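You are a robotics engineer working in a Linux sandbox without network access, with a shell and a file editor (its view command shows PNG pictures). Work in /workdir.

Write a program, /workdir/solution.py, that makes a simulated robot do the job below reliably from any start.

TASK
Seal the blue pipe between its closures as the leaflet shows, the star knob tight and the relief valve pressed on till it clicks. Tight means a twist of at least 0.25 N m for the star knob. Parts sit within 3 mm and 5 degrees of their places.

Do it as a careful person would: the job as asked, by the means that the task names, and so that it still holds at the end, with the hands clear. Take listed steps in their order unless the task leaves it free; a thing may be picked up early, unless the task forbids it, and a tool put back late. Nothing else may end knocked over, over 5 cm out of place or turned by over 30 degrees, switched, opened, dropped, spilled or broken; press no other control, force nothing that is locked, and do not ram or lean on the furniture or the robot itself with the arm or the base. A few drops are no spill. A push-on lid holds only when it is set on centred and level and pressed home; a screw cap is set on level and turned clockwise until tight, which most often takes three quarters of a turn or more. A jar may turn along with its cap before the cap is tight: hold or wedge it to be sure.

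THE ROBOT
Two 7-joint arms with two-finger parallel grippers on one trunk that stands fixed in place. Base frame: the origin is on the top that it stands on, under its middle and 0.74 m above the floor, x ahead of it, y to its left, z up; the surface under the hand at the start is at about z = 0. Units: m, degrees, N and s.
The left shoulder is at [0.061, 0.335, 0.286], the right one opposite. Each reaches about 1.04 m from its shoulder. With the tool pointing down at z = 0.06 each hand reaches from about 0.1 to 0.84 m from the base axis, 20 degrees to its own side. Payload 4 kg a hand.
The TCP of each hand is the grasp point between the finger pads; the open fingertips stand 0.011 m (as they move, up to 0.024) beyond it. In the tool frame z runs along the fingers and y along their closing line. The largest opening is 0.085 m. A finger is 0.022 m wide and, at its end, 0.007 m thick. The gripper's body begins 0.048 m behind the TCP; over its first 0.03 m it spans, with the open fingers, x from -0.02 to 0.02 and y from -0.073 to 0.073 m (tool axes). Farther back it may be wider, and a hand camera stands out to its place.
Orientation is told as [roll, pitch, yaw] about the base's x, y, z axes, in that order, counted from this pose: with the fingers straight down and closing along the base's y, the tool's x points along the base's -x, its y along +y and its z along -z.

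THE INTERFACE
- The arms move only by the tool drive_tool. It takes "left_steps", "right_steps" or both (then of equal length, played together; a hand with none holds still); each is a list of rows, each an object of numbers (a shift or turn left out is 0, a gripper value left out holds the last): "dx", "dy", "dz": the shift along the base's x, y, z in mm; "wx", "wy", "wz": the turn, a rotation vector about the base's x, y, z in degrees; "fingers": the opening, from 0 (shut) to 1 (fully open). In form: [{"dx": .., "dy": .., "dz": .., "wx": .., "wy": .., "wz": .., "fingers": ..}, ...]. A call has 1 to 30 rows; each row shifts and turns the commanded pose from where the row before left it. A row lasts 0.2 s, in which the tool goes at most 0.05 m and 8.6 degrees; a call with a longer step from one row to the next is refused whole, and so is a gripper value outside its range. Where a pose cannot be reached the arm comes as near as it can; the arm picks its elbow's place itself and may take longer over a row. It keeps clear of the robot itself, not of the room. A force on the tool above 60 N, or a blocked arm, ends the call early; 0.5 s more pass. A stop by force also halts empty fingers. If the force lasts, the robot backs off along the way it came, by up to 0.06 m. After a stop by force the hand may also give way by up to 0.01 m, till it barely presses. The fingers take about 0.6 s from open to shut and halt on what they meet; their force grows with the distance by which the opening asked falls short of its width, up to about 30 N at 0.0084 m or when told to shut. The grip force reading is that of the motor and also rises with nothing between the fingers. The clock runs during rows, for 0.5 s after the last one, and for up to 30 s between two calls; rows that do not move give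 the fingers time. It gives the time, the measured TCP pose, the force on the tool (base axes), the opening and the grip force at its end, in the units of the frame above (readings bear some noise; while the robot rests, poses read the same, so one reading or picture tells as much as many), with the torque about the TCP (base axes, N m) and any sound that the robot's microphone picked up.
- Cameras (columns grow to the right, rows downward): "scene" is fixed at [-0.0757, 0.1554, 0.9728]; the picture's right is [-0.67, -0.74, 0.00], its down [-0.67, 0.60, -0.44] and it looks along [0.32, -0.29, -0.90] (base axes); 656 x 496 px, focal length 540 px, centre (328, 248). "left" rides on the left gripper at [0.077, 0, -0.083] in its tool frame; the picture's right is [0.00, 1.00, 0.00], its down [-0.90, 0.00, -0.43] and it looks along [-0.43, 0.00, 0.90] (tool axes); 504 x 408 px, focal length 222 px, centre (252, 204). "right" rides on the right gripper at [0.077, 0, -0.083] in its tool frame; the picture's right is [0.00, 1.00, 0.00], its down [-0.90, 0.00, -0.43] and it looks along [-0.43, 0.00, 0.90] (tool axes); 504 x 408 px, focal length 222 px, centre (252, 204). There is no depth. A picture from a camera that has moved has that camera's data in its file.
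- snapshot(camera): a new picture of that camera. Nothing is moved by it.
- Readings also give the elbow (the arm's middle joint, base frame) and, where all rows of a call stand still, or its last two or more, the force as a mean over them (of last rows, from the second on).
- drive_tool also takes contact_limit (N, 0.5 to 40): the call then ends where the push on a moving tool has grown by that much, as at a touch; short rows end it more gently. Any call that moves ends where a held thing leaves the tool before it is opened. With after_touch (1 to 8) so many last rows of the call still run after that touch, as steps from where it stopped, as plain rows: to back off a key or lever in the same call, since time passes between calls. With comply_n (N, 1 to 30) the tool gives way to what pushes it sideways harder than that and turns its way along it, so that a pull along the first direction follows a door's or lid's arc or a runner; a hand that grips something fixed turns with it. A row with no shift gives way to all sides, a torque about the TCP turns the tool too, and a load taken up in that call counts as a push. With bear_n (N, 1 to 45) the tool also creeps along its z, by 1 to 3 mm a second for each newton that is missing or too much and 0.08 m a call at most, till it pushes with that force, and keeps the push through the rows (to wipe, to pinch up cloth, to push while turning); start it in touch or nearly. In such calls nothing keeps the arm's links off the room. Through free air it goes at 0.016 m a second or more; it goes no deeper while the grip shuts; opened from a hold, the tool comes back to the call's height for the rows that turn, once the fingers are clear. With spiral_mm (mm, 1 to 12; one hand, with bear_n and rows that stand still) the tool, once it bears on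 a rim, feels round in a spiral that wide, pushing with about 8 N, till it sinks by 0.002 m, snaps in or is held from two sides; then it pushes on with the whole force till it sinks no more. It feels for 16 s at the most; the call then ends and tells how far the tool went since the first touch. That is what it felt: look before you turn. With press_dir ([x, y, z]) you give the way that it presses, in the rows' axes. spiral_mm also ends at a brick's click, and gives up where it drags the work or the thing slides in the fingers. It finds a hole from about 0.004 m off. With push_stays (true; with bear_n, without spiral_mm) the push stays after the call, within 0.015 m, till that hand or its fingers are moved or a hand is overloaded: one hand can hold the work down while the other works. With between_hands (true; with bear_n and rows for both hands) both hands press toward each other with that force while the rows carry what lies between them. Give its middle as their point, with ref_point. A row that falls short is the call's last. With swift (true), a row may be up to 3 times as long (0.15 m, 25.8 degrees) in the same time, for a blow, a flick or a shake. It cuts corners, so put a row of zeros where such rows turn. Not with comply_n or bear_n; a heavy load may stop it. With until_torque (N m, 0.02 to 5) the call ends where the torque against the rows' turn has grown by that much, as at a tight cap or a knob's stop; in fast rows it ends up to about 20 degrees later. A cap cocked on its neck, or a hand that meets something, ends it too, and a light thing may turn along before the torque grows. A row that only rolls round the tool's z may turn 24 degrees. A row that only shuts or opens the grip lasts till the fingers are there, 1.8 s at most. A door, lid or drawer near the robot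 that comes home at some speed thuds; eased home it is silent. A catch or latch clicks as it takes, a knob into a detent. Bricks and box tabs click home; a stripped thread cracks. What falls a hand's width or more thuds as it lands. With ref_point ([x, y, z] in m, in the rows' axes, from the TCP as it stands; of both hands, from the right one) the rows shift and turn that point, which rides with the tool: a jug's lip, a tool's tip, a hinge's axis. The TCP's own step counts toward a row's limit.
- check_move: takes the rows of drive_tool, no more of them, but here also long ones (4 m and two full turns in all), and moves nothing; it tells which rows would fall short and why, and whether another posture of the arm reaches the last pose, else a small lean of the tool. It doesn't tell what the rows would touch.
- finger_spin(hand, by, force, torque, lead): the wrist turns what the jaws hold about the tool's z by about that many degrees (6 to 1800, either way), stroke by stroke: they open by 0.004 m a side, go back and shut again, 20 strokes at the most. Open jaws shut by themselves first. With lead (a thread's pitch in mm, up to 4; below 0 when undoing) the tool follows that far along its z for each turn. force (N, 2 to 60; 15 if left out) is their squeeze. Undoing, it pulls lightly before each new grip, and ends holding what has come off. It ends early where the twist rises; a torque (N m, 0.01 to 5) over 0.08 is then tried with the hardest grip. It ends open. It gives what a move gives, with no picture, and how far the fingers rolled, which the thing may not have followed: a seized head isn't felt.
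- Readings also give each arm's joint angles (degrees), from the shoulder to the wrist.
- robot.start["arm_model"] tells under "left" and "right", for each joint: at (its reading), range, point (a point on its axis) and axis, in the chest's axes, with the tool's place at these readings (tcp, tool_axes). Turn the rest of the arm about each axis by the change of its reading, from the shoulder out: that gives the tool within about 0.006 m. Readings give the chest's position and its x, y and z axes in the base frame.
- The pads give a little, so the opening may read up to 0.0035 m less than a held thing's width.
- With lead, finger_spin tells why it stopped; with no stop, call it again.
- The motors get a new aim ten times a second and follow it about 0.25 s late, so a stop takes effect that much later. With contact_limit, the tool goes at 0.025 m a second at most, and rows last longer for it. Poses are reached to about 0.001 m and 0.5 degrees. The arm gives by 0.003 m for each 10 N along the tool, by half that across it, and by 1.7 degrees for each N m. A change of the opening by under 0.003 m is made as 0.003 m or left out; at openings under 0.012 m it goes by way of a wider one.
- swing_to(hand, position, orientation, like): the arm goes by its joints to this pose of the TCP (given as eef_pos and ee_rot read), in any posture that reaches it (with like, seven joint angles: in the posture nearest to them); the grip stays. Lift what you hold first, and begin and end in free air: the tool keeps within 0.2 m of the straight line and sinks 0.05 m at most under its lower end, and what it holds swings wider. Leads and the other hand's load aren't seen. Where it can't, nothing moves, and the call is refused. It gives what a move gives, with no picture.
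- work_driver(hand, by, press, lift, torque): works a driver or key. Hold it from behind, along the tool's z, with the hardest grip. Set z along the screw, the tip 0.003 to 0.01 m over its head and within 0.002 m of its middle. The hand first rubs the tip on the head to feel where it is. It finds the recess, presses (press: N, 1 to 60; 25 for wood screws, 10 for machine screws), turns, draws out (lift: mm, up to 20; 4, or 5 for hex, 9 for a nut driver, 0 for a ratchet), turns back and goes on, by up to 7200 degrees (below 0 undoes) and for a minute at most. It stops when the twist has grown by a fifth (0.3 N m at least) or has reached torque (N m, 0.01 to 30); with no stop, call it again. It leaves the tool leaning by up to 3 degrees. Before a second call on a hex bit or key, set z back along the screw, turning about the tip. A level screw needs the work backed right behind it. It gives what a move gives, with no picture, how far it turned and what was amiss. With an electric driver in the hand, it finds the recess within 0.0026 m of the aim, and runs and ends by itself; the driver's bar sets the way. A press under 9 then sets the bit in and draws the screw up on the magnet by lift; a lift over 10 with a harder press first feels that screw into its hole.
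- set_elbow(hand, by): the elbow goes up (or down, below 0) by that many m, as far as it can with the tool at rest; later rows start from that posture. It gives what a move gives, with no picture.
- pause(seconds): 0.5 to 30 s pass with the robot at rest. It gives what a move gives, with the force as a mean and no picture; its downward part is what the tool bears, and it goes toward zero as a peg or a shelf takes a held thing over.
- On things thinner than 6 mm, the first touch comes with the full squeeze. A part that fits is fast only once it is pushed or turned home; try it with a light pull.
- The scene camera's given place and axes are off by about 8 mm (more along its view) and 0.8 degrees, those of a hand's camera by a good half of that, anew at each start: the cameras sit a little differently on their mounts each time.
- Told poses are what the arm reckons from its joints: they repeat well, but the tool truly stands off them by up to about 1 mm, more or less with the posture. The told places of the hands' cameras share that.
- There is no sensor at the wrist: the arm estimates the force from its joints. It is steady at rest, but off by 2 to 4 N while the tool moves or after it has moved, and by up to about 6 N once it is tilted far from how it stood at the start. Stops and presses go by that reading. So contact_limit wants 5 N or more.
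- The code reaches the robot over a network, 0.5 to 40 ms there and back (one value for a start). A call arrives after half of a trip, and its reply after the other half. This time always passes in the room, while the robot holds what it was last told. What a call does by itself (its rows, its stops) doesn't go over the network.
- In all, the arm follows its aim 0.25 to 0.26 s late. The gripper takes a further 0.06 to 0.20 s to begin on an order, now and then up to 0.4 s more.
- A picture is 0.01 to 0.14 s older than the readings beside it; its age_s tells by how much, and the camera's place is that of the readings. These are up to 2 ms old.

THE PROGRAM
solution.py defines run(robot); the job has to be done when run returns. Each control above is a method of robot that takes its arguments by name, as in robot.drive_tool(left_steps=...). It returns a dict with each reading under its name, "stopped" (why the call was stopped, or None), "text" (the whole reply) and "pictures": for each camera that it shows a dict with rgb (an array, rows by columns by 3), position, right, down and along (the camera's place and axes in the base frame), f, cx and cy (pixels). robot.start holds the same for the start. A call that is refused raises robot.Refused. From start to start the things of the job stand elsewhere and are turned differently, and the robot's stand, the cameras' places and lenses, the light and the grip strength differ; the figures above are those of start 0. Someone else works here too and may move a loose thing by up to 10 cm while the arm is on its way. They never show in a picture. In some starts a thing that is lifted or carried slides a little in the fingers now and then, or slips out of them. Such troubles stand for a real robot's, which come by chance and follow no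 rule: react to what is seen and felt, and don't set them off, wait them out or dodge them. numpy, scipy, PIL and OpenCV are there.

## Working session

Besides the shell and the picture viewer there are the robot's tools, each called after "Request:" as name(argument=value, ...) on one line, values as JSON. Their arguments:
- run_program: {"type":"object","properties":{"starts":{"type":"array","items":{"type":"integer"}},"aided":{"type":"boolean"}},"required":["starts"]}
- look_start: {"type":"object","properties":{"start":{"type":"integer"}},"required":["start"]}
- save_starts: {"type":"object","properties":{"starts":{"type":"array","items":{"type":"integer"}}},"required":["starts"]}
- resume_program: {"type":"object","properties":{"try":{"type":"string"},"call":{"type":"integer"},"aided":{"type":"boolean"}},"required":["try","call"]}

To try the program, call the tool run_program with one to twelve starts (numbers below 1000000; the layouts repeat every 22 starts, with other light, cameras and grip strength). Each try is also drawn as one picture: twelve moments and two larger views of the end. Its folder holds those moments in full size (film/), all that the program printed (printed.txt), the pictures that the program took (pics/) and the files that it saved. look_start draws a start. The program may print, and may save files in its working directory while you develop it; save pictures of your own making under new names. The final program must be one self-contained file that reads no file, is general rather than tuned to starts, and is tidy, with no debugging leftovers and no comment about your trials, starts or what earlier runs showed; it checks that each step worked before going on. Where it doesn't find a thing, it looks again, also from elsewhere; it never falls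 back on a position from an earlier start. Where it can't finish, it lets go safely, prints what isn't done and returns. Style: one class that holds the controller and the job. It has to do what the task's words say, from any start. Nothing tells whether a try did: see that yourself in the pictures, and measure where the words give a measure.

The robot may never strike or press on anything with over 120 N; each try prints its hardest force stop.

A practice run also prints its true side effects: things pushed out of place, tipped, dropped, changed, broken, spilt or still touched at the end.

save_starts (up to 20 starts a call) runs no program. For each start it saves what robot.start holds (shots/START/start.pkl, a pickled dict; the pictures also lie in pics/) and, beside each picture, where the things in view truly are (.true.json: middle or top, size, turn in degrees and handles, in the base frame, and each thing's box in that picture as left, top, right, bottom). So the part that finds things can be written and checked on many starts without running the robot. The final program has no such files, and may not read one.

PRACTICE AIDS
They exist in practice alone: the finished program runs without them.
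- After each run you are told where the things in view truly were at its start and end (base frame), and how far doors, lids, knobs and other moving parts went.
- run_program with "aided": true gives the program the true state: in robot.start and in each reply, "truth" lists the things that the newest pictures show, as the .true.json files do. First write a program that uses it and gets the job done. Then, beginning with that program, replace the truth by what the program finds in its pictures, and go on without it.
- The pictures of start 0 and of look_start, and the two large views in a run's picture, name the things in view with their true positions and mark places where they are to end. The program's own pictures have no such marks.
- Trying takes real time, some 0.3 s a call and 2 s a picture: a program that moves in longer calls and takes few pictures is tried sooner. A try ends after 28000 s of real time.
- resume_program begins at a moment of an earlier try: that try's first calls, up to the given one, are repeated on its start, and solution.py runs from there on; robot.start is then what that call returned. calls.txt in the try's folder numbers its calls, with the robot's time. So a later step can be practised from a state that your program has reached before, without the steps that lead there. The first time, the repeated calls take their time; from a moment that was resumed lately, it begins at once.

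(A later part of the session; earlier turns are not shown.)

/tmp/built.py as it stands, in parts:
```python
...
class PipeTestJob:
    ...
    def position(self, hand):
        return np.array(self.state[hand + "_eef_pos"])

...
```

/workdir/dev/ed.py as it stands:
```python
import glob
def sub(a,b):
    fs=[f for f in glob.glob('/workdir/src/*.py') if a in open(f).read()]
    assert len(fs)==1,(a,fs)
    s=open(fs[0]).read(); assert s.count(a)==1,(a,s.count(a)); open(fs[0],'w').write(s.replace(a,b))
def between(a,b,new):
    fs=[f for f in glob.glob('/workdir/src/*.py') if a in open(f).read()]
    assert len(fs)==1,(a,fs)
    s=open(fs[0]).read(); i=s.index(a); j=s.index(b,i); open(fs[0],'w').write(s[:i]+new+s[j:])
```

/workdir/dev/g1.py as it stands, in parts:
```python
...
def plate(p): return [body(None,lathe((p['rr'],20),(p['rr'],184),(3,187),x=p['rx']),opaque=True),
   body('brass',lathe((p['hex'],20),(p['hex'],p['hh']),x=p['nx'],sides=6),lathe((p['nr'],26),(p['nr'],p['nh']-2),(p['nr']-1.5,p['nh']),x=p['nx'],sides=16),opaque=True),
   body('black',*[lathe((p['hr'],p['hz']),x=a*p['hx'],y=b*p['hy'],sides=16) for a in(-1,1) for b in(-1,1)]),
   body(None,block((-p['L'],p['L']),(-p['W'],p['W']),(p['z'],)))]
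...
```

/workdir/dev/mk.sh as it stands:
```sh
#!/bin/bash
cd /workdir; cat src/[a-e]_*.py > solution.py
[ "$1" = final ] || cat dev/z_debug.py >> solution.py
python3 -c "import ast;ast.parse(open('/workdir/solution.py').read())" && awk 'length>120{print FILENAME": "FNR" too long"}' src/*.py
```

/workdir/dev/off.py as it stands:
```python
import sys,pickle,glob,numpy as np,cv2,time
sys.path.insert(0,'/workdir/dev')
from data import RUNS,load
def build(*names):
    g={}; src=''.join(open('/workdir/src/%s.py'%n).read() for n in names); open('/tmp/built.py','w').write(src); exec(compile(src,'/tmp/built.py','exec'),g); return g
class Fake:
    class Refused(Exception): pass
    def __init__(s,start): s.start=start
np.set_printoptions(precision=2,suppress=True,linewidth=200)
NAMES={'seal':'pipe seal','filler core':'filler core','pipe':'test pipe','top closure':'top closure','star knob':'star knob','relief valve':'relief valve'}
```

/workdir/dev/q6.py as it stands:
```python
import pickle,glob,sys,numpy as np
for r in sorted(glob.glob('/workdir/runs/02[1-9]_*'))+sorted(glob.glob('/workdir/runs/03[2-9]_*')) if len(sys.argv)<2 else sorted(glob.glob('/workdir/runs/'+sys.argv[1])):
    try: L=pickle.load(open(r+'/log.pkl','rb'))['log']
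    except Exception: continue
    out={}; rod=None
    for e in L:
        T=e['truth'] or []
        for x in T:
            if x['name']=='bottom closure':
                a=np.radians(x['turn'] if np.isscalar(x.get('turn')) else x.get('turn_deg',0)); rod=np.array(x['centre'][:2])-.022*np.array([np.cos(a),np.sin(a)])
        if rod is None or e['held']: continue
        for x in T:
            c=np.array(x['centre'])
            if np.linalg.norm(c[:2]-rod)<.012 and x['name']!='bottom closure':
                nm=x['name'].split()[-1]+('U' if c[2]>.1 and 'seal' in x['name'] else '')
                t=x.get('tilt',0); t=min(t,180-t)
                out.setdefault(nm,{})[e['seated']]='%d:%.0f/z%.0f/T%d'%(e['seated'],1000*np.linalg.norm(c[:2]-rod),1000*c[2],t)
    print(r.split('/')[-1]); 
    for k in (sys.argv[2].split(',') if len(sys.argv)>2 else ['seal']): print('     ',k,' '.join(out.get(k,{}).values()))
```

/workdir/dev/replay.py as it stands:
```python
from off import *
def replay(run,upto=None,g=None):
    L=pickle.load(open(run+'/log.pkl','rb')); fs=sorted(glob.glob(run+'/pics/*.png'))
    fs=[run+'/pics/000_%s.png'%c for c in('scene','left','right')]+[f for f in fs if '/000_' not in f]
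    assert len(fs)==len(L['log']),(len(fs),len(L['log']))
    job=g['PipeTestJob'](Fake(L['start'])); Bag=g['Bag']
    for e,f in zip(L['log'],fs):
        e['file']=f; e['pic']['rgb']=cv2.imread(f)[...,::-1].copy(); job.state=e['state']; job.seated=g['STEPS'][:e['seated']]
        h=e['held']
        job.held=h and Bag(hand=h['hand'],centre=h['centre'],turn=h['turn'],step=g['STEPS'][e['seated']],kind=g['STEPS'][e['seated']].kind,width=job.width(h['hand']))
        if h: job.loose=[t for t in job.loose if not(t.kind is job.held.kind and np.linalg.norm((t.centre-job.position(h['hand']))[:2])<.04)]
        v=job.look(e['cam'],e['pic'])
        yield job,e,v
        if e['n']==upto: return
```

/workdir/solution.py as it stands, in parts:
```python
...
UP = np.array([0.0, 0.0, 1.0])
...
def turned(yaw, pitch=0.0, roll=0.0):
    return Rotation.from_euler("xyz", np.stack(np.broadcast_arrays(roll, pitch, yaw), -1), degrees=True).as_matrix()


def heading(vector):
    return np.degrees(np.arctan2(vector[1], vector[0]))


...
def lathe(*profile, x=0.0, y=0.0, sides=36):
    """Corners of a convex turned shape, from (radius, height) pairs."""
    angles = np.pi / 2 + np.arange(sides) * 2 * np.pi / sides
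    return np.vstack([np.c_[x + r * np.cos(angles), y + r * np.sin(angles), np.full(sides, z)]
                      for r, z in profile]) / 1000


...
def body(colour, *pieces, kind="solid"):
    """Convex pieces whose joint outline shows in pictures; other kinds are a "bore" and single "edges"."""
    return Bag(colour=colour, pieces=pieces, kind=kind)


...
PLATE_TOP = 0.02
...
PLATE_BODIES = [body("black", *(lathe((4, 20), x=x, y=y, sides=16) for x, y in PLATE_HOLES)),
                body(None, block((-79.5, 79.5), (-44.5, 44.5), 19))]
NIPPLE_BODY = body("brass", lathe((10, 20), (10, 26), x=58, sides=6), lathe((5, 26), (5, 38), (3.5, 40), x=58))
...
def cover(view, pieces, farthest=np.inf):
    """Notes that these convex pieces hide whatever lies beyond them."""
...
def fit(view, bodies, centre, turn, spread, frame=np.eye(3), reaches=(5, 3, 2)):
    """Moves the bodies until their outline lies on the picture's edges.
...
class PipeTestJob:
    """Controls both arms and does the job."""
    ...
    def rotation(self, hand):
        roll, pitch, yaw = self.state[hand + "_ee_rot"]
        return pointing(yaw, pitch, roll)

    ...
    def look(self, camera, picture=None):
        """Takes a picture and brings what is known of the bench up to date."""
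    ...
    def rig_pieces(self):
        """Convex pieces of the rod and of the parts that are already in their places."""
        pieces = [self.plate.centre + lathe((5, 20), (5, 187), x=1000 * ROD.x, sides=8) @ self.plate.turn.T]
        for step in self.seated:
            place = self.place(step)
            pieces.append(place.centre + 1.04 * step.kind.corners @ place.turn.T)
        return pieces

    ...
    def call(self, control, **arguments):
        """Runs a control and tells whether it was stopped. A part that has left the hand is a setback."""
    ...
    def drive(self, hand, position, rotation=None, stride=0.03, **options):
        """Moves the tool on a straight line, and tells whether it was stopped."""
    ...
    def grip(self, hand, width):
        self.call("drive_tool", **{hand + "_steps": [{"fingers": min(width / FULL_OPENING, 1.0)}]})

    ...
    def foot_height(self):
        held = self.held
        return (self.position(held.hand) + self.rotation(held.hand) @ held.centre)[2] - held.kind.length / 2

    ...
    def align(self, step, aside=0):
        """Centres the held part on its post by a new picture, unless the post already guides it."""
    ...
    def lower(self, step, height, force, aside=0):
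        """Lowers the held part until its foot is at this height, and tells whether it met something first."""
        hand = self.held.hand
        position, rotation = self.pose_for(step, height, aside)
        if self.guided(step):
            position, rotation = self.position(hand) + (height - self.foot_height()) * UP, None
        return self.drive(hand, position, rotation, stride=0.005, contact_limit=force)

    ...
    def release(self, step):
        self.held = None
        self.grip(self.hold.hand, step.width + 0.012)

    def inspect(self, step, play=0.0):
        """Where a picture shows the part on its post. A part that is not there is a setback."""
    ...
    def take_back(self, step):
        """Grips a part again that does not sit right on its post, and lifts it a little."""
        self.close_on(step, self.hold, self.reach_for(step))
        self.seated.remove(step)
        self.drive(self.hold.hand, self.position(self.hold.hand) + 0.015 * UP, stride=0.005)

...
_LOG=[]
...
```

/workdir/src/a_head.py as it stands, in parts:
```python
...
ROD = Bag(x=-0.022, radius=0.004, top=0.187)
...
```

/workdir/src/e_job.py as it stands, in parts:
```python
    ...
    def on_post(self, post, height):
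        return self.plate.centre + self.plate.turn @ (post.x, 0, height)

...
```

```bash
cd /workdir/dev; sed -i "s/a=np.radians(x\['turn'\] if np.isscalar(x.get('turn')) else x.get('turn_deg',0))/a=np.radians(x['yaw'])/" q6.py; python3 q6.py '02[12689]*' seal,core,pipe,sealU,closure,knob,valve | grep -v "^ *[a-zA-Z]* *$" | cut -c1-150 | head -150
```

```text
021_start13
      seal 1:0/z28/T0 2:0/z28/T0 3:0/z28/T0 4:0/z28/T0 5:0/z28/T0 6:0/z28/T0 7:0/z28/T0
      core 2:1/z77/T0 3:1/z77/T0 4:1/z77/T0 5:1/z77/T0 6:1/z77/T0 7:1/z77/T0
      pipe 3:1/z88/T0 4:1/z88/T0 5:1/z88/T0 6:1/z88/T0 7:1/z88/T0
      sealU 4:0/z148/T0 5:0/z148/T0 6:0/z148/T0 7:0/z148/T0
      closure 5:1/z162/T0 6:1/z162/T0 7:1/z162/T0
      knob 6:1/z183/T0 7:1/z183/T0
021_start15
      seal 4:0/z28/T0 5:0/z28/T0 6:1/z28/T0 7:1/z28/T0
      core 4:1/z77/T0 5:1/z77/T0 6:1/z77/T0 7:1/z77/T0
      pipe 4:0/z88/T0 5:0/z88/T0 6:1/z88/T0 7:1/z88/T0
      sealU 4:0/z148/T0 5:0/z148/T0 6:1/z148/T0 7:1/z148/T0
      closure 5:0/z162/T0 6:1/z162/T0 7:1/z162/T0
      knob 6:1/z183/T0 7:1/z183/T0
021_start19
      seal 4:1/z28/T0 5:1/z28/T0 6:1/z28/T0 7:1/z28/T0
      core 4:1/z77/T0 5:1/z77/T0 6:1/z77/T0
      pipe 4:0/z88/T0 5:0/z88/T0 6:1/z88/T0 7:1/z88/T0
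      sealU 4:1/z148/T0 5:1/z148/T0 6:0/z148/T0 7:0/z148/T0
      closure 5:1/z162/T0 6:1/z162/T0 7:1/z162/T0
      knob 6:1/z183/T0 7:1/z183/T0
021_start20
      seal 1:1/z28/T0 2:1/z28/T0 3:1/z28/T0 4:1/z28/T0 5:1/z28/T0 6:1/z28/T0 7:1/z28/T0
      core 2:1/z77/T0 3:1/z77/T0
      pipe 3:1/z88/T0 4:1/z88/T0 5:1/z88/T0 6:1/z88/T0 7:1/z88/T0
      sealU 4:1/z148/T0 5:1/z148/T0 6:1/z148/T0 7:1/z148/T0
      closure 5:0/z162/T0 6:0/z162/T0 7:0/z162/T0
      knob 6:1/z183/T0 7:1/z183/T0
021_start4
      seal 1:2/z30/T7 2:0/z28/T0 3:1/z28/T0 4:1/z28/T0 5:1/z28/T0 6:1/z28/T0 7:1/z28/T0
      core 2:1/z77/T0 3:1/z77/T0 4:1/z77/T0 5:1/z77/T0 6:1/z77/T0 7:1/z77/T0
      pipe 3:1/z88/T0 4:1/z88/T0 5:1/z88/T0 6:1/z88/T0 7:1/z88/T0
      sealU 4:1/z148/T0 5:1/z148/T0 6:1/z148/T0 7:1/z148/T0
      closure 5:0/z162/T0 6:1/z162/T0 7:1/z162/T0
      knob 6:0/z183/T0 7:0/z183/T0
021_start5
021_start6
      seal 1:0/z28/T0 2:0/z28/T0 3:0/z28/T0 4:0/z28/T0 5:0/z28/T0 6:1/z28/T0 7:1/z28/T0
      core 2:1/z77/T0 3:1/z77/T0 4:1/z77/T0 5:1/z77/T0 6:0/z77/T0
      pipe 3:1/z88/T0 4:1/z88/T0 5:1/z88/T0 6:1/z88/T0 7:1/z88/T0
      sealU 4:1/z148/T0 5:1/z148/T0 6:1/z148/T0 7:1/z148/T0
      closure 5:1/z162/T0 6:1/z162/T0 7:1/z162/T0
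      knob 6:0/z183/T0 7:0/z183/T0
021_start9
      seal 1:1/z28/T0 2:1/z28/T0 3:1/z28/T0 4:1/z28/T0 5:1/z28/T0 6:1/z28/T0 7:1/z28/T0
      core 2:0/z77/T0 3:0/z77/T0 4:0/z77/T0
      pipe 3:1/z88/T0 4:1/z88/T0 5:1/z88/T0 6:1/z88/T0 7:1/z88/T0
      sealU 4:1/z148/T0 5:1/z148/T0 6:2/z148/T0 7:2/z148/T0
      closure 5:1/z162/T0 6:2/z162/T0 7:2/z162/T0
      knob 6:0/z183/T0 7:0/z183/T0
022_start10
      seal 1:0/z29/T4 2:0/z29/T4 3:1/z28/T0 4:1/z28/T0 5:1/z28/T0 6:1/z28/T0 7:1/z28/T0
      core 2:0/z77/T0 3:0/z77/T0 4:0/z77/T0 5:0/z77/T0 6:0/z77/T0 7:0/z77/T0
      pipe 3:1/z88/T0 4:1/z88/T0 5:1/z88/T0 6:1/z88/T0 7:1/z88/T0
      sealU 4:2/z148/T0 5:2/z148/T0 6:1/z148/T0 7:1/z148/T0
      closure 5:1/z162/T0 6:1/z162/T0 7:1/z162/T0
      knob 6:0/z183/T0 7:0/z183/T0
022_start16
      seal 1:0/z28/T0 2:0/z28/T0 3:0/z28/T0 4:0/z28/T0 5:0/z28/T0 6:1/z28/T0 7:1/z28/T0
      core 2:1/z77/T0 3:1/z77/T0 4:1/z77/T0 5:1/z77/T0 6:0/z77/T0 7:0/z77/T0
      pipe 3:1/z88/T0 4:1/z88/T0 5:1/z88/T0 6:0/z88/T0 7:0/z88/T0
      sealU 4:1/z148/T0 5:1/z148/T0 6:0/z148/T0 7:0/z148/T0
      closure 5:1/z162/T0 6:0/z162/T0 7:0/z162/T0
      knob 6:1/z183/T0 7:1/z183/T0
022_start17
      seal 1:0/z28/T0 2:0/z28/T0 3:0/z28/T0 4:0/z28/T0 5:0/z28/T0 6:0/z28/T0 7:0/z28/T0
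      core 2:0/z77/T0 3:0/z77/T0 4:0/z77/T0 5:0/z77/T0 6:1/z77/T0 7:1/z77/T0
      pipe 3:1/z88/T0 4:1/z88/T0 5:0/z88/T0 6:0/z88/T0 7:0/z88/T0
      sealU 4:1/z148/T0 5:0/z148/T0 6:0/z148/T0 7:0/z148/T0
      closure 5:0/z162/T0 6:0/z162/T0 7:0/z162/T0
      knob 6:0/z183/T0 7:0/z183/T0
022_start18
      seal 1:1/z28/T0 2:1/z28/T0 3:1/z28/T0 4:1/z28/T0 5:1/z28/T0 6:1/z28/T0 7:1/z28/T0
      core 2:0/z77/T0 3:0/z77/T0 4:0/z77/T0 5:0/z77/T0 6:0/z77/T0 7:0/z77/T0
      pipe 3:1/z88/T0 4:1/z88/T0 5:1/z88/T0 6:1/z88/T0 7:1/z88/T0
      sealU 4:1/z148/T0 5:1/z148/T0 6:1/z148/T0 7:1/z148/T0
      closure 5:1/z162/T0 6:1/z162/T0 7:1/z162/T0
      knob 6:1/z183/T0 7:1/z183/T0
022_start3
      seal 1:1/z28/T0 2:1/z28/T0 3:1/z28/T0 4:1/z28/T0 5:1/z28/T0 6:1/z28/T0 7:1/z28/T0
      core 2:1/z77/T0 3:1/z77/T0 4:1/z77/T0 5:1/z77/T0 6:1/z77/T0 7:1/z77/T0
      pipe 3:1/z88/T0 4:1/z88/T0 5:1/z88/T0 6:1/z88/T0 7:1/z88/T0
      sealU 4:1/z148/T0 5:1/z148/T0 6:1/z148/T0 7:1/z148/T0
      closure 5:1/z162/T0 6:1/z162/T0 7:1/z162/T0
      knob 6:1/z183/T0 7:1/z183/T0
022_start5
      seal 1:0/z28/T0 2:0/z28/T0 3:0/z28/T0 4:0/z28/T0 5:0/z28/T0 6:0/z28/T0 7:0/z28/T0
      core 2:0/z77/T0 3:0/z77/T0 4:0/z77/T0 5:0/z77/T0 6:0/z77/T0 7:0/z77/T0
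      pipe 3:0/z88/T0 4:0/z88/T0 5:0/z88/T0 6:0/z88/T0 7:0/z88/T0
      sealU 4:1/z148/T0 5:1/z148/T0 6:1/z148/T0 7:1/z148/T0
      closure 5:0/z162/T0 6:0/z162/T0 7:0/z162/T0
      knob 6:1/z183/T0 7:1/z183/T0
026_start23
      seal 1:1/z28/T0 2:1/z28/T0
      core 2:1/z77/T0
026_start24
      seal 1:1/z28/T0
026_start26
      seal 1:0/z30/T5 2:0/z28/T0 3:1/z28/T0 4:1/z28/T0 5:1/z28/T0 6:1/z28/T0 7:1/z28/T0
      core 2:2/z77/T0 3:1/z77/T0 4:1/z77/T0 5:1/z77/T0 6:1/z77/T0 7:1/z77/T0
      pipe 3:1/z88/T0 4:1/z88/T0 5:1/z88/T0 6:2/z88/T0 7:2/z88/T0
      sealU 4:1/z148/T0 5:1/z148/T0 6:1/z148/T0 7:1/z148/T0
      closure 5:1/z162/T0 6:1/z162/T0 7:1/z162/T0
      knob 6:1/z183/T0 7:1/z183/T0
026_start28
      seal 1:1/z28/T0 2:1/z28/T0 3:1/z28/T0 4:1/z28/T0 5:1/z28/T0 6:1/z28/T0
      core 2:1/z77/T0 3:1/z77/T0 4:1/z77/T0 5:1/z77/T0 6:1/z77/T0
      pipe 3:1/z88/T0 4:1/z88/T0 5:1/z88/T0 6:1/z88/T0
      sealU 4:1/z148/T0 5:1/z148/T0 6:1/z148/T0
      closure 5:1/z162/T0 6:1/z162/T0
      knob 6:1/z183/T0
026_start29
      seal 1:1/z28/T0 2:1/z28/T0 3:1/z28/T0
      core 2:1/z77/T0 3:1/z77/T0
      pipe 3:0/z88/T0
026_start30
      seal 1:0/z28/T0 2:0/z28/T0 3:1/z28/T0 4:1/z28/T0 5:1/z28/T0
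      core 2:1/z77/T0 3:1/z77/T0 4:1/z77/T0
      pipe 3:1/z88/T0 4:1/z88/T0 5:1/z88/T0
      sealU 4:0/z148/T0 5:0/z148/T0
      closure 5:1/z162/T0
028_start12
      seal 1:0/z28/T0 2:1/z28/T0 3:1/z28/T0 4:1/z28/T0 5:1/z28/T0 6:1/z28/T0 7:1/z28/T0
      core 2:1/z77/T0 3:1/z77/T0 4:1/z77/T0
      pipe 3:1/z88/T0 4:1/z88/T0 5:1/z88/T0 6:1/z88/T0 7:1/z88/T0
      sealU 4:1/z148/T0 7:1/z148/T0
      closure 5:1/z162/T0 6:0/z162/T0 7:0/z162/T0
      knob 6:0/z183/T0 7:0/z183/T0
028_start6
      seal 1:0/z29/T4 2:1/z28/T0 3:1/z28/T0 4:1/z28/T0 5:1/z28/T0 6:1/z28/T0 7:1/z28/T0
      core 2:1/z77/T0 3:1/z77/T0 4:1/z77/T0 5:1/z77/T0 6:1/z77/T0 7:1/z77/T0
      pipe 3:1/z88/T0 4:1/z88/T0 5:1/z88/T0 6:1/z88/T0 7:1/z88/T0
      sealU 4:1/z148/T0 5:1/z148/T0 6:1/z148/T0 7:1/z148/T0
      closure 5:1/z162/T0 6:1/z162/T0 7:1/z162/T0
      knob 6:1/z183/T0 7:1/z183/T0
028_start8
      seal 1:1/z28/T0 2:1/z28/T0 3:1/z28/T0 4:1/z28/T0 5:1/z28/T0 6:1/z28/T0 7:1/z28/T0
      core 2:0/z77/T0 3:0/z77/T0 4:0/z77/T0
      pipe 3:1/z88/T0 4:1/z88/T0 5:1/z88/T0 6:1/z88/T0 7:1/z88/T0
      sealU 4:1/z148/T0 5:1/z148/T0 6:1/z148/T0 7:1/z148/T0
      closure 5:0/z162/T0 6:1/z162/T0 7:1/z162/T0
      knob 6:0/z183/T0 7:0/z183/T0
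029_start12
      seal 1:3/z30/T7 2:1/z30/T5 3:0/z28/T0 4:0/z28/T0 5:0/z28/T0
      core 2:0/z77/T0 3:0/z77/T0 4:0/z77/T0 5:0/z77/T0
      pipe 3:0/z88/T0 4:0/z88/T0 5:0/z88/T0
      sealU 4:0/z148/T0 5:0/z148/T0
      closure 5:1/z162/T0
029_start23
      seal 1:0/z29/T4 2:0/z29/T4 3:1/z28/T0 4:1/z28/T0 5:1/z28/T0 6:1/z28/T0 7:1/z28/T0
```

```bash
cd /workdir/dev; cat > q7.py <<'E'
# plate fit statistics in replays
from replay import *
import copy
g=build('a_head','b_robot','c_see','d_move','e_job'); globals().update(g)
rows=[]
for run in sys.argv[2:]:
  for run in sorted(glob.glob('/workdir/runs/'+run)):
    out=[]
    for job,e,v in replay(run,None,g):
        if e['seated']>int(sys.argv[1]) or (e['seated']==int(sys.argv[1]) and e['held']): break
        T=[x for x in e['truth'] or [] if x['name']=='bottom closure']
        if T and e['cam']!='scene' and job.plate and np.linalg.norm((job.position(e['cam'])-job.on_post(ROD,0))[:2])<.03:
            err=1000*(job.plate.centre[:2]-T[0]['centre'][:2])
            out.append('%d z%.0f %s e%.1f,%.1f'%(e['n'],1000*job.position(e['cam'])[2],'q%.2f u%.1f'%(v.plate.quality,1000*v.plate.error) if v.plate else 'NO',*err))
    print(run.split('/')[-1],' | '.join(out),flush=True)
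E
time python3 q7.py 1 '029*' '021_start20' '021_start4' '022_start10' '025*' '028_start6'
```

```text
029_start12 8 z266 NO e-2.4,2.1 | 9 z226 q0.74 u6.0 e-2.4,2.1 | 10 z76 NO e-2.4,2.1 | 11 z53 NO e-2.4,2.1
029_start23 7 z270 q0.83 u2.0 e-0.6,0.4 | 8 z229 q0.78 u1.8 e-0.9,0.2 | 9 z79 q0.68 u2.3 e-0.9,0.2 | 10 z56 q0.62 u3.1 e-0.9,0.2
029_start24 7 z268 q0.75 u2.6 e-1.3,-0.9 | 8 z227 q0.73 u2.2 e-0.2,0.4 | 9 z77 q0.61 u3.5 e-0.2,0.4 | 10 z53 q0.50 u6.2 e-0.2,0.4
029_start26 9 z269 q0.81 u2.0 e0.1,-0.1 | 10 z229 q0.73 u1.8 e-0.5,0.1 | 11 z79 q0.61 u2.1 e-0.9,0.2 | 12 z55 q0.64 u2.8 e-0.9,0.2
029_start28 10 z269 q0.81 u2.2 e0.5,0.3 | 11 z229 q0.77 u1.8 e-0.4,0.1 | 12 z149 q0.69 u1.3 e-0.8,0.0 | 13 z85 q0.59 u1.7 e-1.0,-0.4 | 14 z70 q0.48 u2.2 e-1.0,-0.4 | 15 z69 q0.54 u2.1 e-1.1,-0.3 | 16 z53 q0.45 u3.5 e-1.1,-0.3
029_start30 11 z269 q0.74 u2.1 e0.9,2.3 | 12 z229 q0.77 u1.9 e0.6,1.4 | 13 z79 q0.68 u2.9 e0.6,1.4 | 14 z55 q0.61 u4.2 e0.6,1.4
021_start20 9 z269 q0.79 u2.8 e-0.4,-0.3 | 10 z229 q0.79 u2.6 e-0.4,-0.6 | 11 z78 NO e-0.4,-0.6 | 12 z54 NO e-0.4,-0.6
021_start4 7 z269 q0.77 u2.1 e0.7,0.5 | 8 z230 q0.77 u1.8 e-0.1,0.2 | 9 z80 q0.63 u2.1 e-1.9,0.6 | 10 z56 q0.60 u2.7 e-2.4,0.7
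022_start10 7 z269 q0.86 u2.9 e0.1,-0.6 | 8 z229 q0.82 u2.6 e0.1,-0.6 | 9 z78 q0.65 u2.0 e0.5,-0.5 | 10 z56 q0.61 u2.0 e0.1,-0.8
025_start10 42 z270 q0.80 u2.8 e1.2,-1.5 | 43 z228 q0.79 u2.5 e1.2,-1.5 | 44 z78 NO e1.2,-1.5 | 45 z56 NO e1.2,-1.5
025_start18 
028_start6 18 z269 q0.81 u3.0 e0.8,-0.6 | 19 z229 q0.82 u2.7 e0.8,-0.6 | 20 z79 q0.53 u1.9 e-0.3,-0.4 | 21 z55 q0.48 u2.2 e-0.2,-0.5
real	3m42.710s
user	3m37.189s
sys	0m3.896s
```

```bash
cd /workdir/dev; python3 - <<'E'
from ed import *
between('''        stacked = max([PLATE_TOP]''','''        marked = None if''','''        stacked = max([PLATE_TOP] + [step.foot + step.kind.length for step in self.seated if step.post is ROD])
        rod = body(None, lathe((4, min(1000 * stacked + 6, 183)), (4, 184), (3, 187), x=1000 * ROD.x))
        bodies, guesses = PLATE_BODIES + [NIPPLE_BODY, rod], []
        if self.plate:
            cover(view, self.rig_pieces())
            if np.linalg.norm(view.origin - self.on_post(ROD, ROD.top)) < 0.08:  # Too near to be found in the picture.
                bodies.remove(rod)
            guesses.append(fit(view, bodies, self.plate.centre, self.plate.turn, [0.005, 0.005, 0, 0, 0, 0.05]))
''')
E
python3 q7.py 1 '029_start12' '021_start20' '025_start10'
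cat > z_seal.py <<'E'

# ---- test: ways to seat the lower seal
def _tr(s):
    s.look(s.hold.hand); T=_LOG[-1]['truth'] or []
    return [(x['centre'],x['tilt']) for x in T if x['name']=='pipe seal' and x['centre'][2]>.02],[x['centre'][:2] for x in T if x['name']=='bottom closure']
def _seat(s,step):
    hand=s.held.hand
    s.align(step); s.lower(step,0.195,8); s.align(step); s.lower(step,0.045,8)
    for mode in _MODES:
      for off in ((1.5,0),(-1.5,0),(0,1.5),(0,-1.5),(2.5,0),(0,2.5)):
        aside=turned(heading(s.rotation(hand)[:,1])-90)@(off[0],off[1],0)/1000
        s.align(step,aside); s.lower(step,step.rest-0.012,10,aside); foot=1000*s.foot_height()
        if mode=='wiggle':
            rows=[dict(dx=d[0],dy=d[1],dz=-0.15) for d in np.diff(1.6*np.vstack([[0,0,0],turned(np.arange(0,361,30))[:,:,0],[0,0,0]]),axis=0).tolist()]
            s.call('drive_tool',**{hand+'_steps':rows})
        if mode=='press':
            s.held=None; s.grip(hand,step.width+0.003); a=_tr(s)
            s.drive(hand,s.position(hand)-0.008*UP,stride=.002,contact_limit=12); s.drive(hand,s.position(hand)+0.003*UP)
        else: a=None
        s.release(step); s.seated.append(step)
        print('RESULT',mode,off,'foot %.1f'%foot,a,_tr(s),'seen %.1f'%(1000*s.inspect(step).foot))
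        s.take_back(step)
    raise SystemExit
PipeTestJob.seat=_seat
_MODES=['press','wiggle']
_run2=_run
def _run(robot):
    try: _run2(robot)
    except SystemExit: pass
E
./mk.sh; cat z_seal.py >> ../solution.py
```

```text
029_start12 8 z266 NO e-2.4,2.1 | 9 z226 q0.74 u6.0 e-2.4,2.1 | 10 z76 q0.65 u1.6 e0.6,1.3 | 11 z53 q0.62 u1.3 e0.4,1.4
021_start20 9 z269 q0.79 u2.8 e-0.4,-0.3 | 10 z229 q0.79 u2.6 e-0.4,-0.6 | 11 z78 NO e-0.4,-0.6 | 12 z54 NO e-0.4,-0.6
025_start10 42 z270 q0.80 u2.8 e1.2,-1.5 | 43 z228 q0.79 u2.5 e1.2,-1.5 | 44 z78 NO e1.2,-1.5 | 45 z56 NO e1.2,-1.5
```

Request:
run_program(starts=[23,12], aided=true)

```text
start 23: the program ran to its end; ended at 261 s after 235 calls; force stops 0; side effects: pt seal low is still touched; picture: runs/032_start23/film.png
truly, at the start (base frame, m): bottom closure middle [0.179, 0.08, 0.094], turned 104.0 degrees; pipe seal middle [0.165, 0.234, 0.008], turned -52.0 degrees; filler core middle [0.267, 0.328, 0.065], turned -75.0 degrees; test pipe middle [0.185, 0.314, 0.06], turned -52.0 degrees; pipe seal middle [0.204, -0.081, 0.008], turned -112.0 degrees; top closure middle [0.126, -0.164, 0.01], turned -18.0 degrees; star knob middle [0.332, -0.086, 0.012], turned -75.0 degrees; relief valve middle [0.246, -0.163, 0.011], turned 29.0 degrees; leaflet middle [0.51, 0.09, 0.133], turned -99.0 degrees; reagent bottle middle [0.59, -0.34, 0.078], turned -105.0 degrees; core peg middle [0.267, 0.328, 0.016], turned -75.0 degrees
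truly, at the end (base frame, m): bottom closure middle [0.179, 0.08, 0.094], turned 104.0 degrees; pipe seal middle [0.184, 0.058, 0.045], turned -29.0 degrees; filler core middle [0.267, 0.328, 0.065], turned -75.0 degrees; test pipe middle [0.185, 0.314, 0.06], turned -52.0 degrees; pipe seal middle [0.204, -0.081, 0.008], turned -112.0 degrees; top closure middle [0.126, -0.164, 0.01], turned -18.0 degrees; star knob middle [0.332, -0.086, 0.012], turned -75.0 degrees; relief valve middle [0.246, -0.163, 0.011], turned 29.0 degrees; core peg middle [0.267, 0.328, 0.016], turned -75.0 degrees; leaflet middle [0.51, 0.09, 0.133], turned -99.0 degrees
 l0.15 u2.2 | peg[267. 328.] p0 q0.72 l0.15 u1.7
      SEAT lower seal foot 22.5 (rest 20.0, home 20.0) q0.67 s1.00 [-0.8 -2.3] tilt 3  e[-0.6  0.7  0.5] T7
RESULT wiggle (0, 2.5) foot 22.9 None ([([0.183, 0.056, 0.03], 7)], [[0.179, 0.08]]) seen 22.5
    251.7 r drive 1x{'fingers': 0.58}  -> [189.   55.   57.3] [-0.1, -33.5, 164.5] F [-1.7, -1.3, -1.8] w 49.5 0.0 
   LOOK 73 right 0.3s plate q0.67 s0.67 u2.7 [178.3  80.2] yaw103.7 e[-0.7  0.2 -0.5]
         closure[ 126. -164.] p0 q0.94 l0.15 u2.5 | pipe[185. 315.] p0 q0.92 l0.15 u1.7 | knob[332. -86.] p0 q0.91 l0.15 u1.5 | valve[ 246. -163.] p89 q0.89 l0.15 u2.4 | seal[204. -81.] p180 q0.81 l0.15 u2.7 | core[266. 329.] p0 q0.79 l0.15 u2.2 | peg[267. 328.] p0 q0.72 l0.15 u1.7
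      SEAT lower seal foot 21.9 (rest 20.0, home 20.0) q0.83 s1.00 [-2.1 -1.9] tilt 7  e[-1.9  1.1 -0.1] T7
    253.9 r drive 6x{'dx': -0.04, 'dz': 4.69, 'wx': 0.19, 'wy': 0.73} {'contact_limit': 8} -> [189.5  54.7  85.3] [0.0, -37.6, 164.3] F [-1.5, -0.8, -1.9] w 49.5 0.0 
   LOOK 74 right 0.3s plate q0.71 s0.80 u1.9 [178.2  80.2] yaw103.6 e[-0.8  0.2 -0.5]
         closure[ 126. -164.] p0 q0.94 l0.15 u2.5 | pipe[185. 315.] p0 q0.92 l0.15 u1.7 | knob[332. -86.] p0 q0.91 l0.15 u1.5 | valve[ 246. -163.] p89 q0.89 l0.15 u2.4 | *seal[204. -81.] p180 q0.81 l0.15 u2.7 e[-0.4 -0.1 -0. ] | core[266. 329.] p0 q0.79 l0.15 u2.2 | peg[267. 328.] p0 q0.72 l0.15 u1.7
      SEAT lower seal foot 20.9 (rest 20.0, home 20.0) q0.84 s0.90 [-3.  -1.6] tilt 8  e[-2.6  1.2 -1.1] T7
    256.2 r drive 7x{'dx': -0.2, 'dy': 0.05, 'dz': -4.41, 'wx': 0.02, 'wy': 0.06, 'wz': 0.02} {'contact_limit': 8} -> [187.9  54.4  54.4] [-0.4, -38.1, 164.5] F [-2.7, -0.6, -1.9] w 49.5 0.0 
    257.0 r drive 1x{'dx': 0.18, 'dy': 0.65, 'dz': 0.03, 'wx': -0.33, 'wy': -0.01, 'wz': 0.19}  -> [188.3  56.1  55. ] [0.1, -38.4, 164.7] F [-2.2, -1.5, -2.1] w 49.5 0.1 
    257.7 r drive 1x{'dx': -0.22, 'dy': -1.05, 'dz': -0.57, 'wx': -0.03, 'wy': -0.41, 'wz': -0.32}  -> [188.   54.3  54.3] [0.1, -37.6, 164.3] F [-2.3, -0.8, -1.5] w 49.5 0.0 
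    258.4 r drive 1x{'dx': 0.08, 'dy': 0.75, 'dz': 0.13, 'wx': 0.18, 'wy': 0.36, 'wz': 0.08}  -> [188.3  55.1  54.2] [0.2, -38.4, 164.2] F [-2.6, -0.7, -1.1] w 49.5 0.0 
      joints [ 30.4  50.5 -25.1 103.8 -20.9  47.7 -48.9]
    259.6 r drive 1x{'fingers': 0.29}  -> [188.5  55.3  54.6] [0.1, -38.3, 164.3] F [-2.8, -0.3, 0.2] w 34.8 25.8 
    260.7 r drive 3x{'dz': 5.0}  -> [188.2  54.9  69.6] [0.2, -38.3, 164.2] F [-1.3, -0.8, -2.4] w 34.8 26.1

start 12: the program ran to its end; ended at 267 s after 234 calls; force stops 0; side effects: pt seal low is still touched; picture: runs/032_start12/film.png
truly, at the start (base frame, m): bottom closure middle [0.189, 0.069, 0.094], turned 90.0 degrees; pipe seal middle [0.014, 0.101, 0.008], turned -106.0 degrees; filler core middle [0.233, 0.279, 0.065], turned -76.0 degrees; test pipe middle [-0.037, 0.206, 0.06], turned -48.0 degrees; pipe seal middle [0.185, -0.053, 0.008], turned -97.0 degrees; top closure middle [0.042, -0.233, 0.01], turned -78.0 degrees; star knob middle [0.175, -0.165, 0.012], turned 61.0 degrees; relief valve middle [0.318, -0.186, 0.02], turned -118.0 degrees; leaflet middle [0.428, 0.105, 0.133], turned -79.0 degrees; core peg middle [0.233, 0.279, 0.016], turned -76.0 degrees; reagent bottle middle [0.54, -0.39, 0.078], turned -105.0 degrees
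truly, at the end (base frame, m): bottom closure middle [0.189, 0.069, 0.094], turned 90.0 degrees; pipe seal middle [0.19, 0.046, 0.046], turned -151.0 degrees; filler core middle [0.233, 0.279, 0.065], turned -76.0 degrees; test pipe middle [-0.037, 0.206, 0.06], turned -48.0 degrees; pipe seal middle [0.185, -0.053, 0.008], turned -97.0 degrees; top closure middle [0.042, -0.233, 0.01], turned -78.0 degrees; star knob middle [0.175, -0.165, 0.012], turned 61.0 degrees; relief valve middle [0.318, -0.186, 0.02], turned -118.0 degrees; leaflet middle [0.428, 0.105, 0.133], turned -79.0 degrees; core peg middle [0.233, 0.279, 0.016], turned -76.0 degrees
 | core[233. 279.] p0 q0.81 l0.15 u1.6 | valve[ 321. -186.] p0 q0.79 l0.15 u1.7 | peg[233. 279.] p0 q0.78 l0.15 u1.9 | pipe[-38. 206.] p0 q0.73 l0.15 u1.7
   LOOK 72 right 0.4s plate q0.59 s0.74 u2.7 [187.2  69.3] yaw90.8 e[-1.8  0.3 -0.5]
         closure[  43. -228.] p0 q0.90 l0.15 u2.8 | *seal[187. -52.] p180 q0.87 l0.15 u1.7 e[ 2.1  1.  -0. ] | knob[ 176. -160.] p0 q0.84 l0.15 u3.4 | core[233. 279.] p0 q0.81 l0.15 u1.6 | valve[ 321. -186.] p0 q0.79 l0.15 u1.7 | peg[233. 279.] p0 q0.78 l0.15 u1.9 | pipe[-38. 206.] p0 q0.73 l0.15 u1.7
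      SEAT lower seal foot 22.1 (rest 20.0, home 20.0) q0.65 s1.00 [-0.6 -2.6] tilt 4  e[-2.1  0.7 -0.9] T8
RESULT wiggle (0, 2.5) foot 24.6 None ([([0.189, 0.044, 0.031], 8)], [[0.189, 0.069]]) seen 22.1
    259.6 r drive 1x{'fingers': 0.58}  -> [195.6  41.6  58.9] [0.3, -38.3, 165.5] F [-0.6, 1.2, -0.1] w 49.7 0.0 
   LOOK 73 right 0.5s plate q0.58 s0.74 u2.7 [187.1  69.5] yaw90.8 e[-1.9  0.5 -0.5]
         closure[  43. -228.] p0 q0.90 l0.15 u2.8 | *seal[187. -52.] p180 q0.87 l0.15 u1.7 e[ 2.1  1.  -0. ] | knob[ 176. -160.] p0 q0.84 l0.15 u3.4 | core[233. 279.] p0 q0.81 l0.15 u1.6 | valve[ 321. -186.] p0 q0.79 l0.15 u1.7 | peg[233. 279.] p0 q0.78 l0.15 u1.9 | pipe[-38. 206.] p0 q0.73 l0.15 u1.7
      SEAT lower seal foot 22.2 (rest 20.0, home 20.0) q0.83 s1.00 [ 0.2 -2.9] tilt 8  e[-1.5  0.6 -0.8] T8
    261.9 r drive 6x{'dx': -0.06, 'dy': 0.17, 'dz': 4.47, 'wx': 0.03, 'wy': -0.06} {'contact_limit': 8} -> [195.   43.5  84.7] [-0.5, -37.5, 166.0] F [-1.9, -0.4, -0.7] w 49.7 0.0 
   LOOK 74 right 0.7s plate q0.65 s0.82 u1.7 [187.5  69.4] yaw90.9 e[-1.5  0.4 -0.5]
         closure[  43. -228.] p0 q0.90 l0.15 u2.8 | *seal[187. -53.] p180 q0.88 l0.15 u1.7 e[ 1.6  0.5 -0. ] | knob[ 176. -160.] p0 q0.84 l0.15 u3.4 | core[233. 279.] p0 q0.81 l0.15 u1.6 | valve[ 321. -186.] p0 q0.79 l0.15 u1.7 | peg[233. 279.] p0 q0.78 l0.15 u1.9 | pipe[-38. 206.] p0 q0.73 l0.15 u1.7
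      SEAT lower seal foot 21.0 (rest 20.0, home 20.0) q0.83 s1.00 [-1.1 -2.6] tilt 8  e[-2.3  0.8 -2. ] T8
    264.6 r drive 7x{'dx': -0.08, 'dy': -0.09, 'dz': -4.31, 'wx': -0.04, 'wy': 0.08} {'contact_limit': 8} -> [194.1  43.4  54.9] [-0.1, -38.0, 165.7] F [0.6, -1.2, 1.1] w 49.7 0.1 
      joints [ 29.3  50.1 -25.  104.2 -19.5  48.5 -47.8]
    265.7 r drive 1x{'fingers': 0.29}  -> [194.1  43.4  54.7] [-0.1, -37.9, 165.7] F [0.4, -1.1, 1.1] w 35.3 36.2 
    267.0 r drive 4x{'dz': 3.75}  -> [194.1  43.3  69.8] [-0.1, -37.9, 165.7] F [-1.5, -0.8, -0.3] w 35.3 36.4
```

```bash
cd /workdir; grep -h "RESULT\|Setback" runs/032*/printed.txt
```

```text
RESULT press (1.5, 0) foot 21.9 ([([0.188, 0.048, 0.03], 6)], [[0.189, 0.069]]) ([([0.188, 0.047, 0.03], 5)], [[0.189, 0.069]]) seen 22.1
RESULT press (-1.5, 0) foot 22.8 ([([0.191, 0.047, 0.03], 6)], [[0.189, 0.069]]) ([([0.191, 0.046, 0.03], 7)], [[0.189, 0.069]]) seen 21.6
RESULT press (0, 1.5) foot 21.8 ([([0.189, 0.046, 0.028], 0)], [[0.189, 0.069]]) ([([0.189, 0.047, 0.028], 0)], [[0.189, 0.069]]) seen 21.3
RESULT press (0, -1.5) foot 23.1 ([([0.19, 0.048, 0.03], 6)], [[0.189, 0.069]]) ([([0.19, 0.047, 0.028], 0)], [[0.189, 0.069]]) seen 20.7
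RESULT press (2.5, 0) foot 21.8 ([([0.188, 0.047, 0.03], 6)], [[0.189, 0.069]]) ([([0.188, 0.047, 0.028], 0)], [[0.189, 0.069]]) seen 20.8
RESULT press (0, 2.5) foot 22.4 ([([0.189, 0.046, 0.03], 4)], [[0.189, 0.069]]) ([([0.189, 0.046, 0.028], 0)], [[0.189, 0.069]]) seen 20.7
RESULT wiggle (1.5, 0) foot 19.7 None ([([0.188, 0.047, 0.028], 0)], [[0.189, 0.069]]) seen 20.9
RESULT wiggle (-1.5, 0) foot 22.0 None ([([0.19, 0.047, 0.03], 6)], [[0.189, 0.069]]) seen 21.4
RESULT wiggle (0, 1.5) foot 22.7 None ([([0.189, 0.046, 0.03], 5)], [[0.189, 0.069]]) seen 21.4
RESULT wiggle (0, -1.5) foot 23.3 None ([([0.189, 0.047, 0.028], 0)], [[0.189, 0.069]]) seen 20.8
RESULT wiggle (2.5, 0) foot 22.5 None ([([0.189, 0.047, 0.029], 4)], [[0.189, 0.069]]) seen 21.7
RESULT wiggle (0, 2.5) foot 24.6 None ([([0.189, 0.044, 0.031], 8)], [[0.189, 0.069]]) seen 22.1
RESULT press (1.5, 0) foot 21.7 ([([0.183, 0.059, 0.03], 6)], [[0.179, 0.08]]) ([([0.183, 0.059, 0.03], 6)], [[0.179, 0.08]]) seen 22.4
RESULT press (-1.5, 0) foot 21.8 ([([0.186, 0.057, 0.03], 6)], [[0.179, 0.08]]) ([([0.185, 0.058, 0.029], 4)], [[0.179, 0.08]]) seen 21.1
RESULT press (0, 1.5) foot 22.0 ([([0.184, 0.058, 0.029], 4)], [[0.179, 0.08]]) ([([0.185, 0.058, 0.03], 5)], [[0.179, 0.08]]) seen 21.6
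RESULT press (0, -1.5) foot 23.1 ([([0.185, 0.059, 0.03], 5)], [[0.179, 0.08]]) ([([0.185, 0.058, 0.028], 0)], [[0.179, 0.08]]) seen 21.1
RESULT press (2.5, 0) foot 21.3 ([([0.184, 0.059, 0.03], 5)], [[0.179, 0.08]]) ([([0.184, 0.058, 0.028], 0)], [[0.179, 0.08]]) seen 20.9
RESULT press (0, 2.5) foot 23.8 ([([0.184, 0.057, 0.03], 6)], [[0.179, 0.08]]) ([([0.184, 0.058, 0.028], 0)], [[0.179, 0.08]]) seen 20.9
RESULT wiggle (1.5, 0) foot 18.9 None ([([0.184, 0.058, 0.028], 0)], [[0.179, 0.08]]) seen 20.9
RESULT wiggle (-1.5, 0) foot 22.0 None ([([0.188, 0.057, 0.031], 8)], [[0.179, 0.08]]) seen 19.8
RESULT wiggle (0, 1.5) foot 22.5 None ([([0.185, 0.057, 0.03], 5)], [[0.179, 0.08]]) seen 22.3
RESULT wiggle (0, -1.5) foot 22.3 None ([([0.185, 0.058, 0.029], 4)], [[0.179, 0.08]]) seen 21.2
RESULT wiggle (2.5, 0) foot 22.9 None ([([0.183, 0.059, 0.03], 6)], [[0.179, 0.08]]) seen 22.7
RESULT wiggle (0, 2.5) foot 22.9 None ([([0.183, 0.056, 0.03], 7)], [[0.179, 0.08]]) seen 22.5
```

```bash
cd /workdir; ls; ls dev; wc -l src/*.py; cat dev/mk.sh
```

```text
dev
pics
runs
shots
solution.py
src
start0
S.npy
am6.py
c1.py
c2.py
c3.py
c4.py
cache.py
cal.pkl
collect.py
core1.py
crop.py
data.py
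det.pkl
ed.py
exp1.py
fitgrip.py
g1.py
g10.py
g2.py
g3.py
g4.py
g5.py
g6.py
g7.py
g8.py
g9.py
h1.py
h2.py
h3.py
h4.py
h5.py
h6.py
i1.py
job1.py
job2.py
kin0.py
lib0.py
m1.py
m2.py
meas.py
mk.sh
mkres.py
mont.py
mt.py
n2.py
n3.py
n4.py
near.pkl
near.py
o1.py
o2.py
o3.py
o4.py
o5.py
o6.py
o7.py
o8.py
o9.py
off.py
ov.py
ov2.py
ovh.py
p1.py
pl1.py
q1.py
q2.py
q3.py
q4.py
q5.py
q6.py
q7.py
r1.py
r2.py
r3.py
r4.py
replay.py
rows.pkl
rows2.pkl
rows3.pkl
s1.py
s2.py
show.sh
tr.py
tri.py
truth.py
u1.py
vis1.py
z_debug.py
z_drag.py
z_drop.py
z_edge.py
z_flip.py
z_seal.py
  579 src/a_head.py
  128 src/b_robot.py
  178 src/c_see.py
  255 src/d_move.py
  560 src/e_job.py
 1700 total
#!/bin/bash
cd /workdir; cat src/[a-e]_*.py > solution.py
[ "$1" = final ] || cat dev/z_debug.py >> solution.py
python3 -c "import ast;ast.parse(open('/workdir/solution.py').read())" && awk 'length>120{print FILENAME": "FNR" too long"}' src/*.py
```

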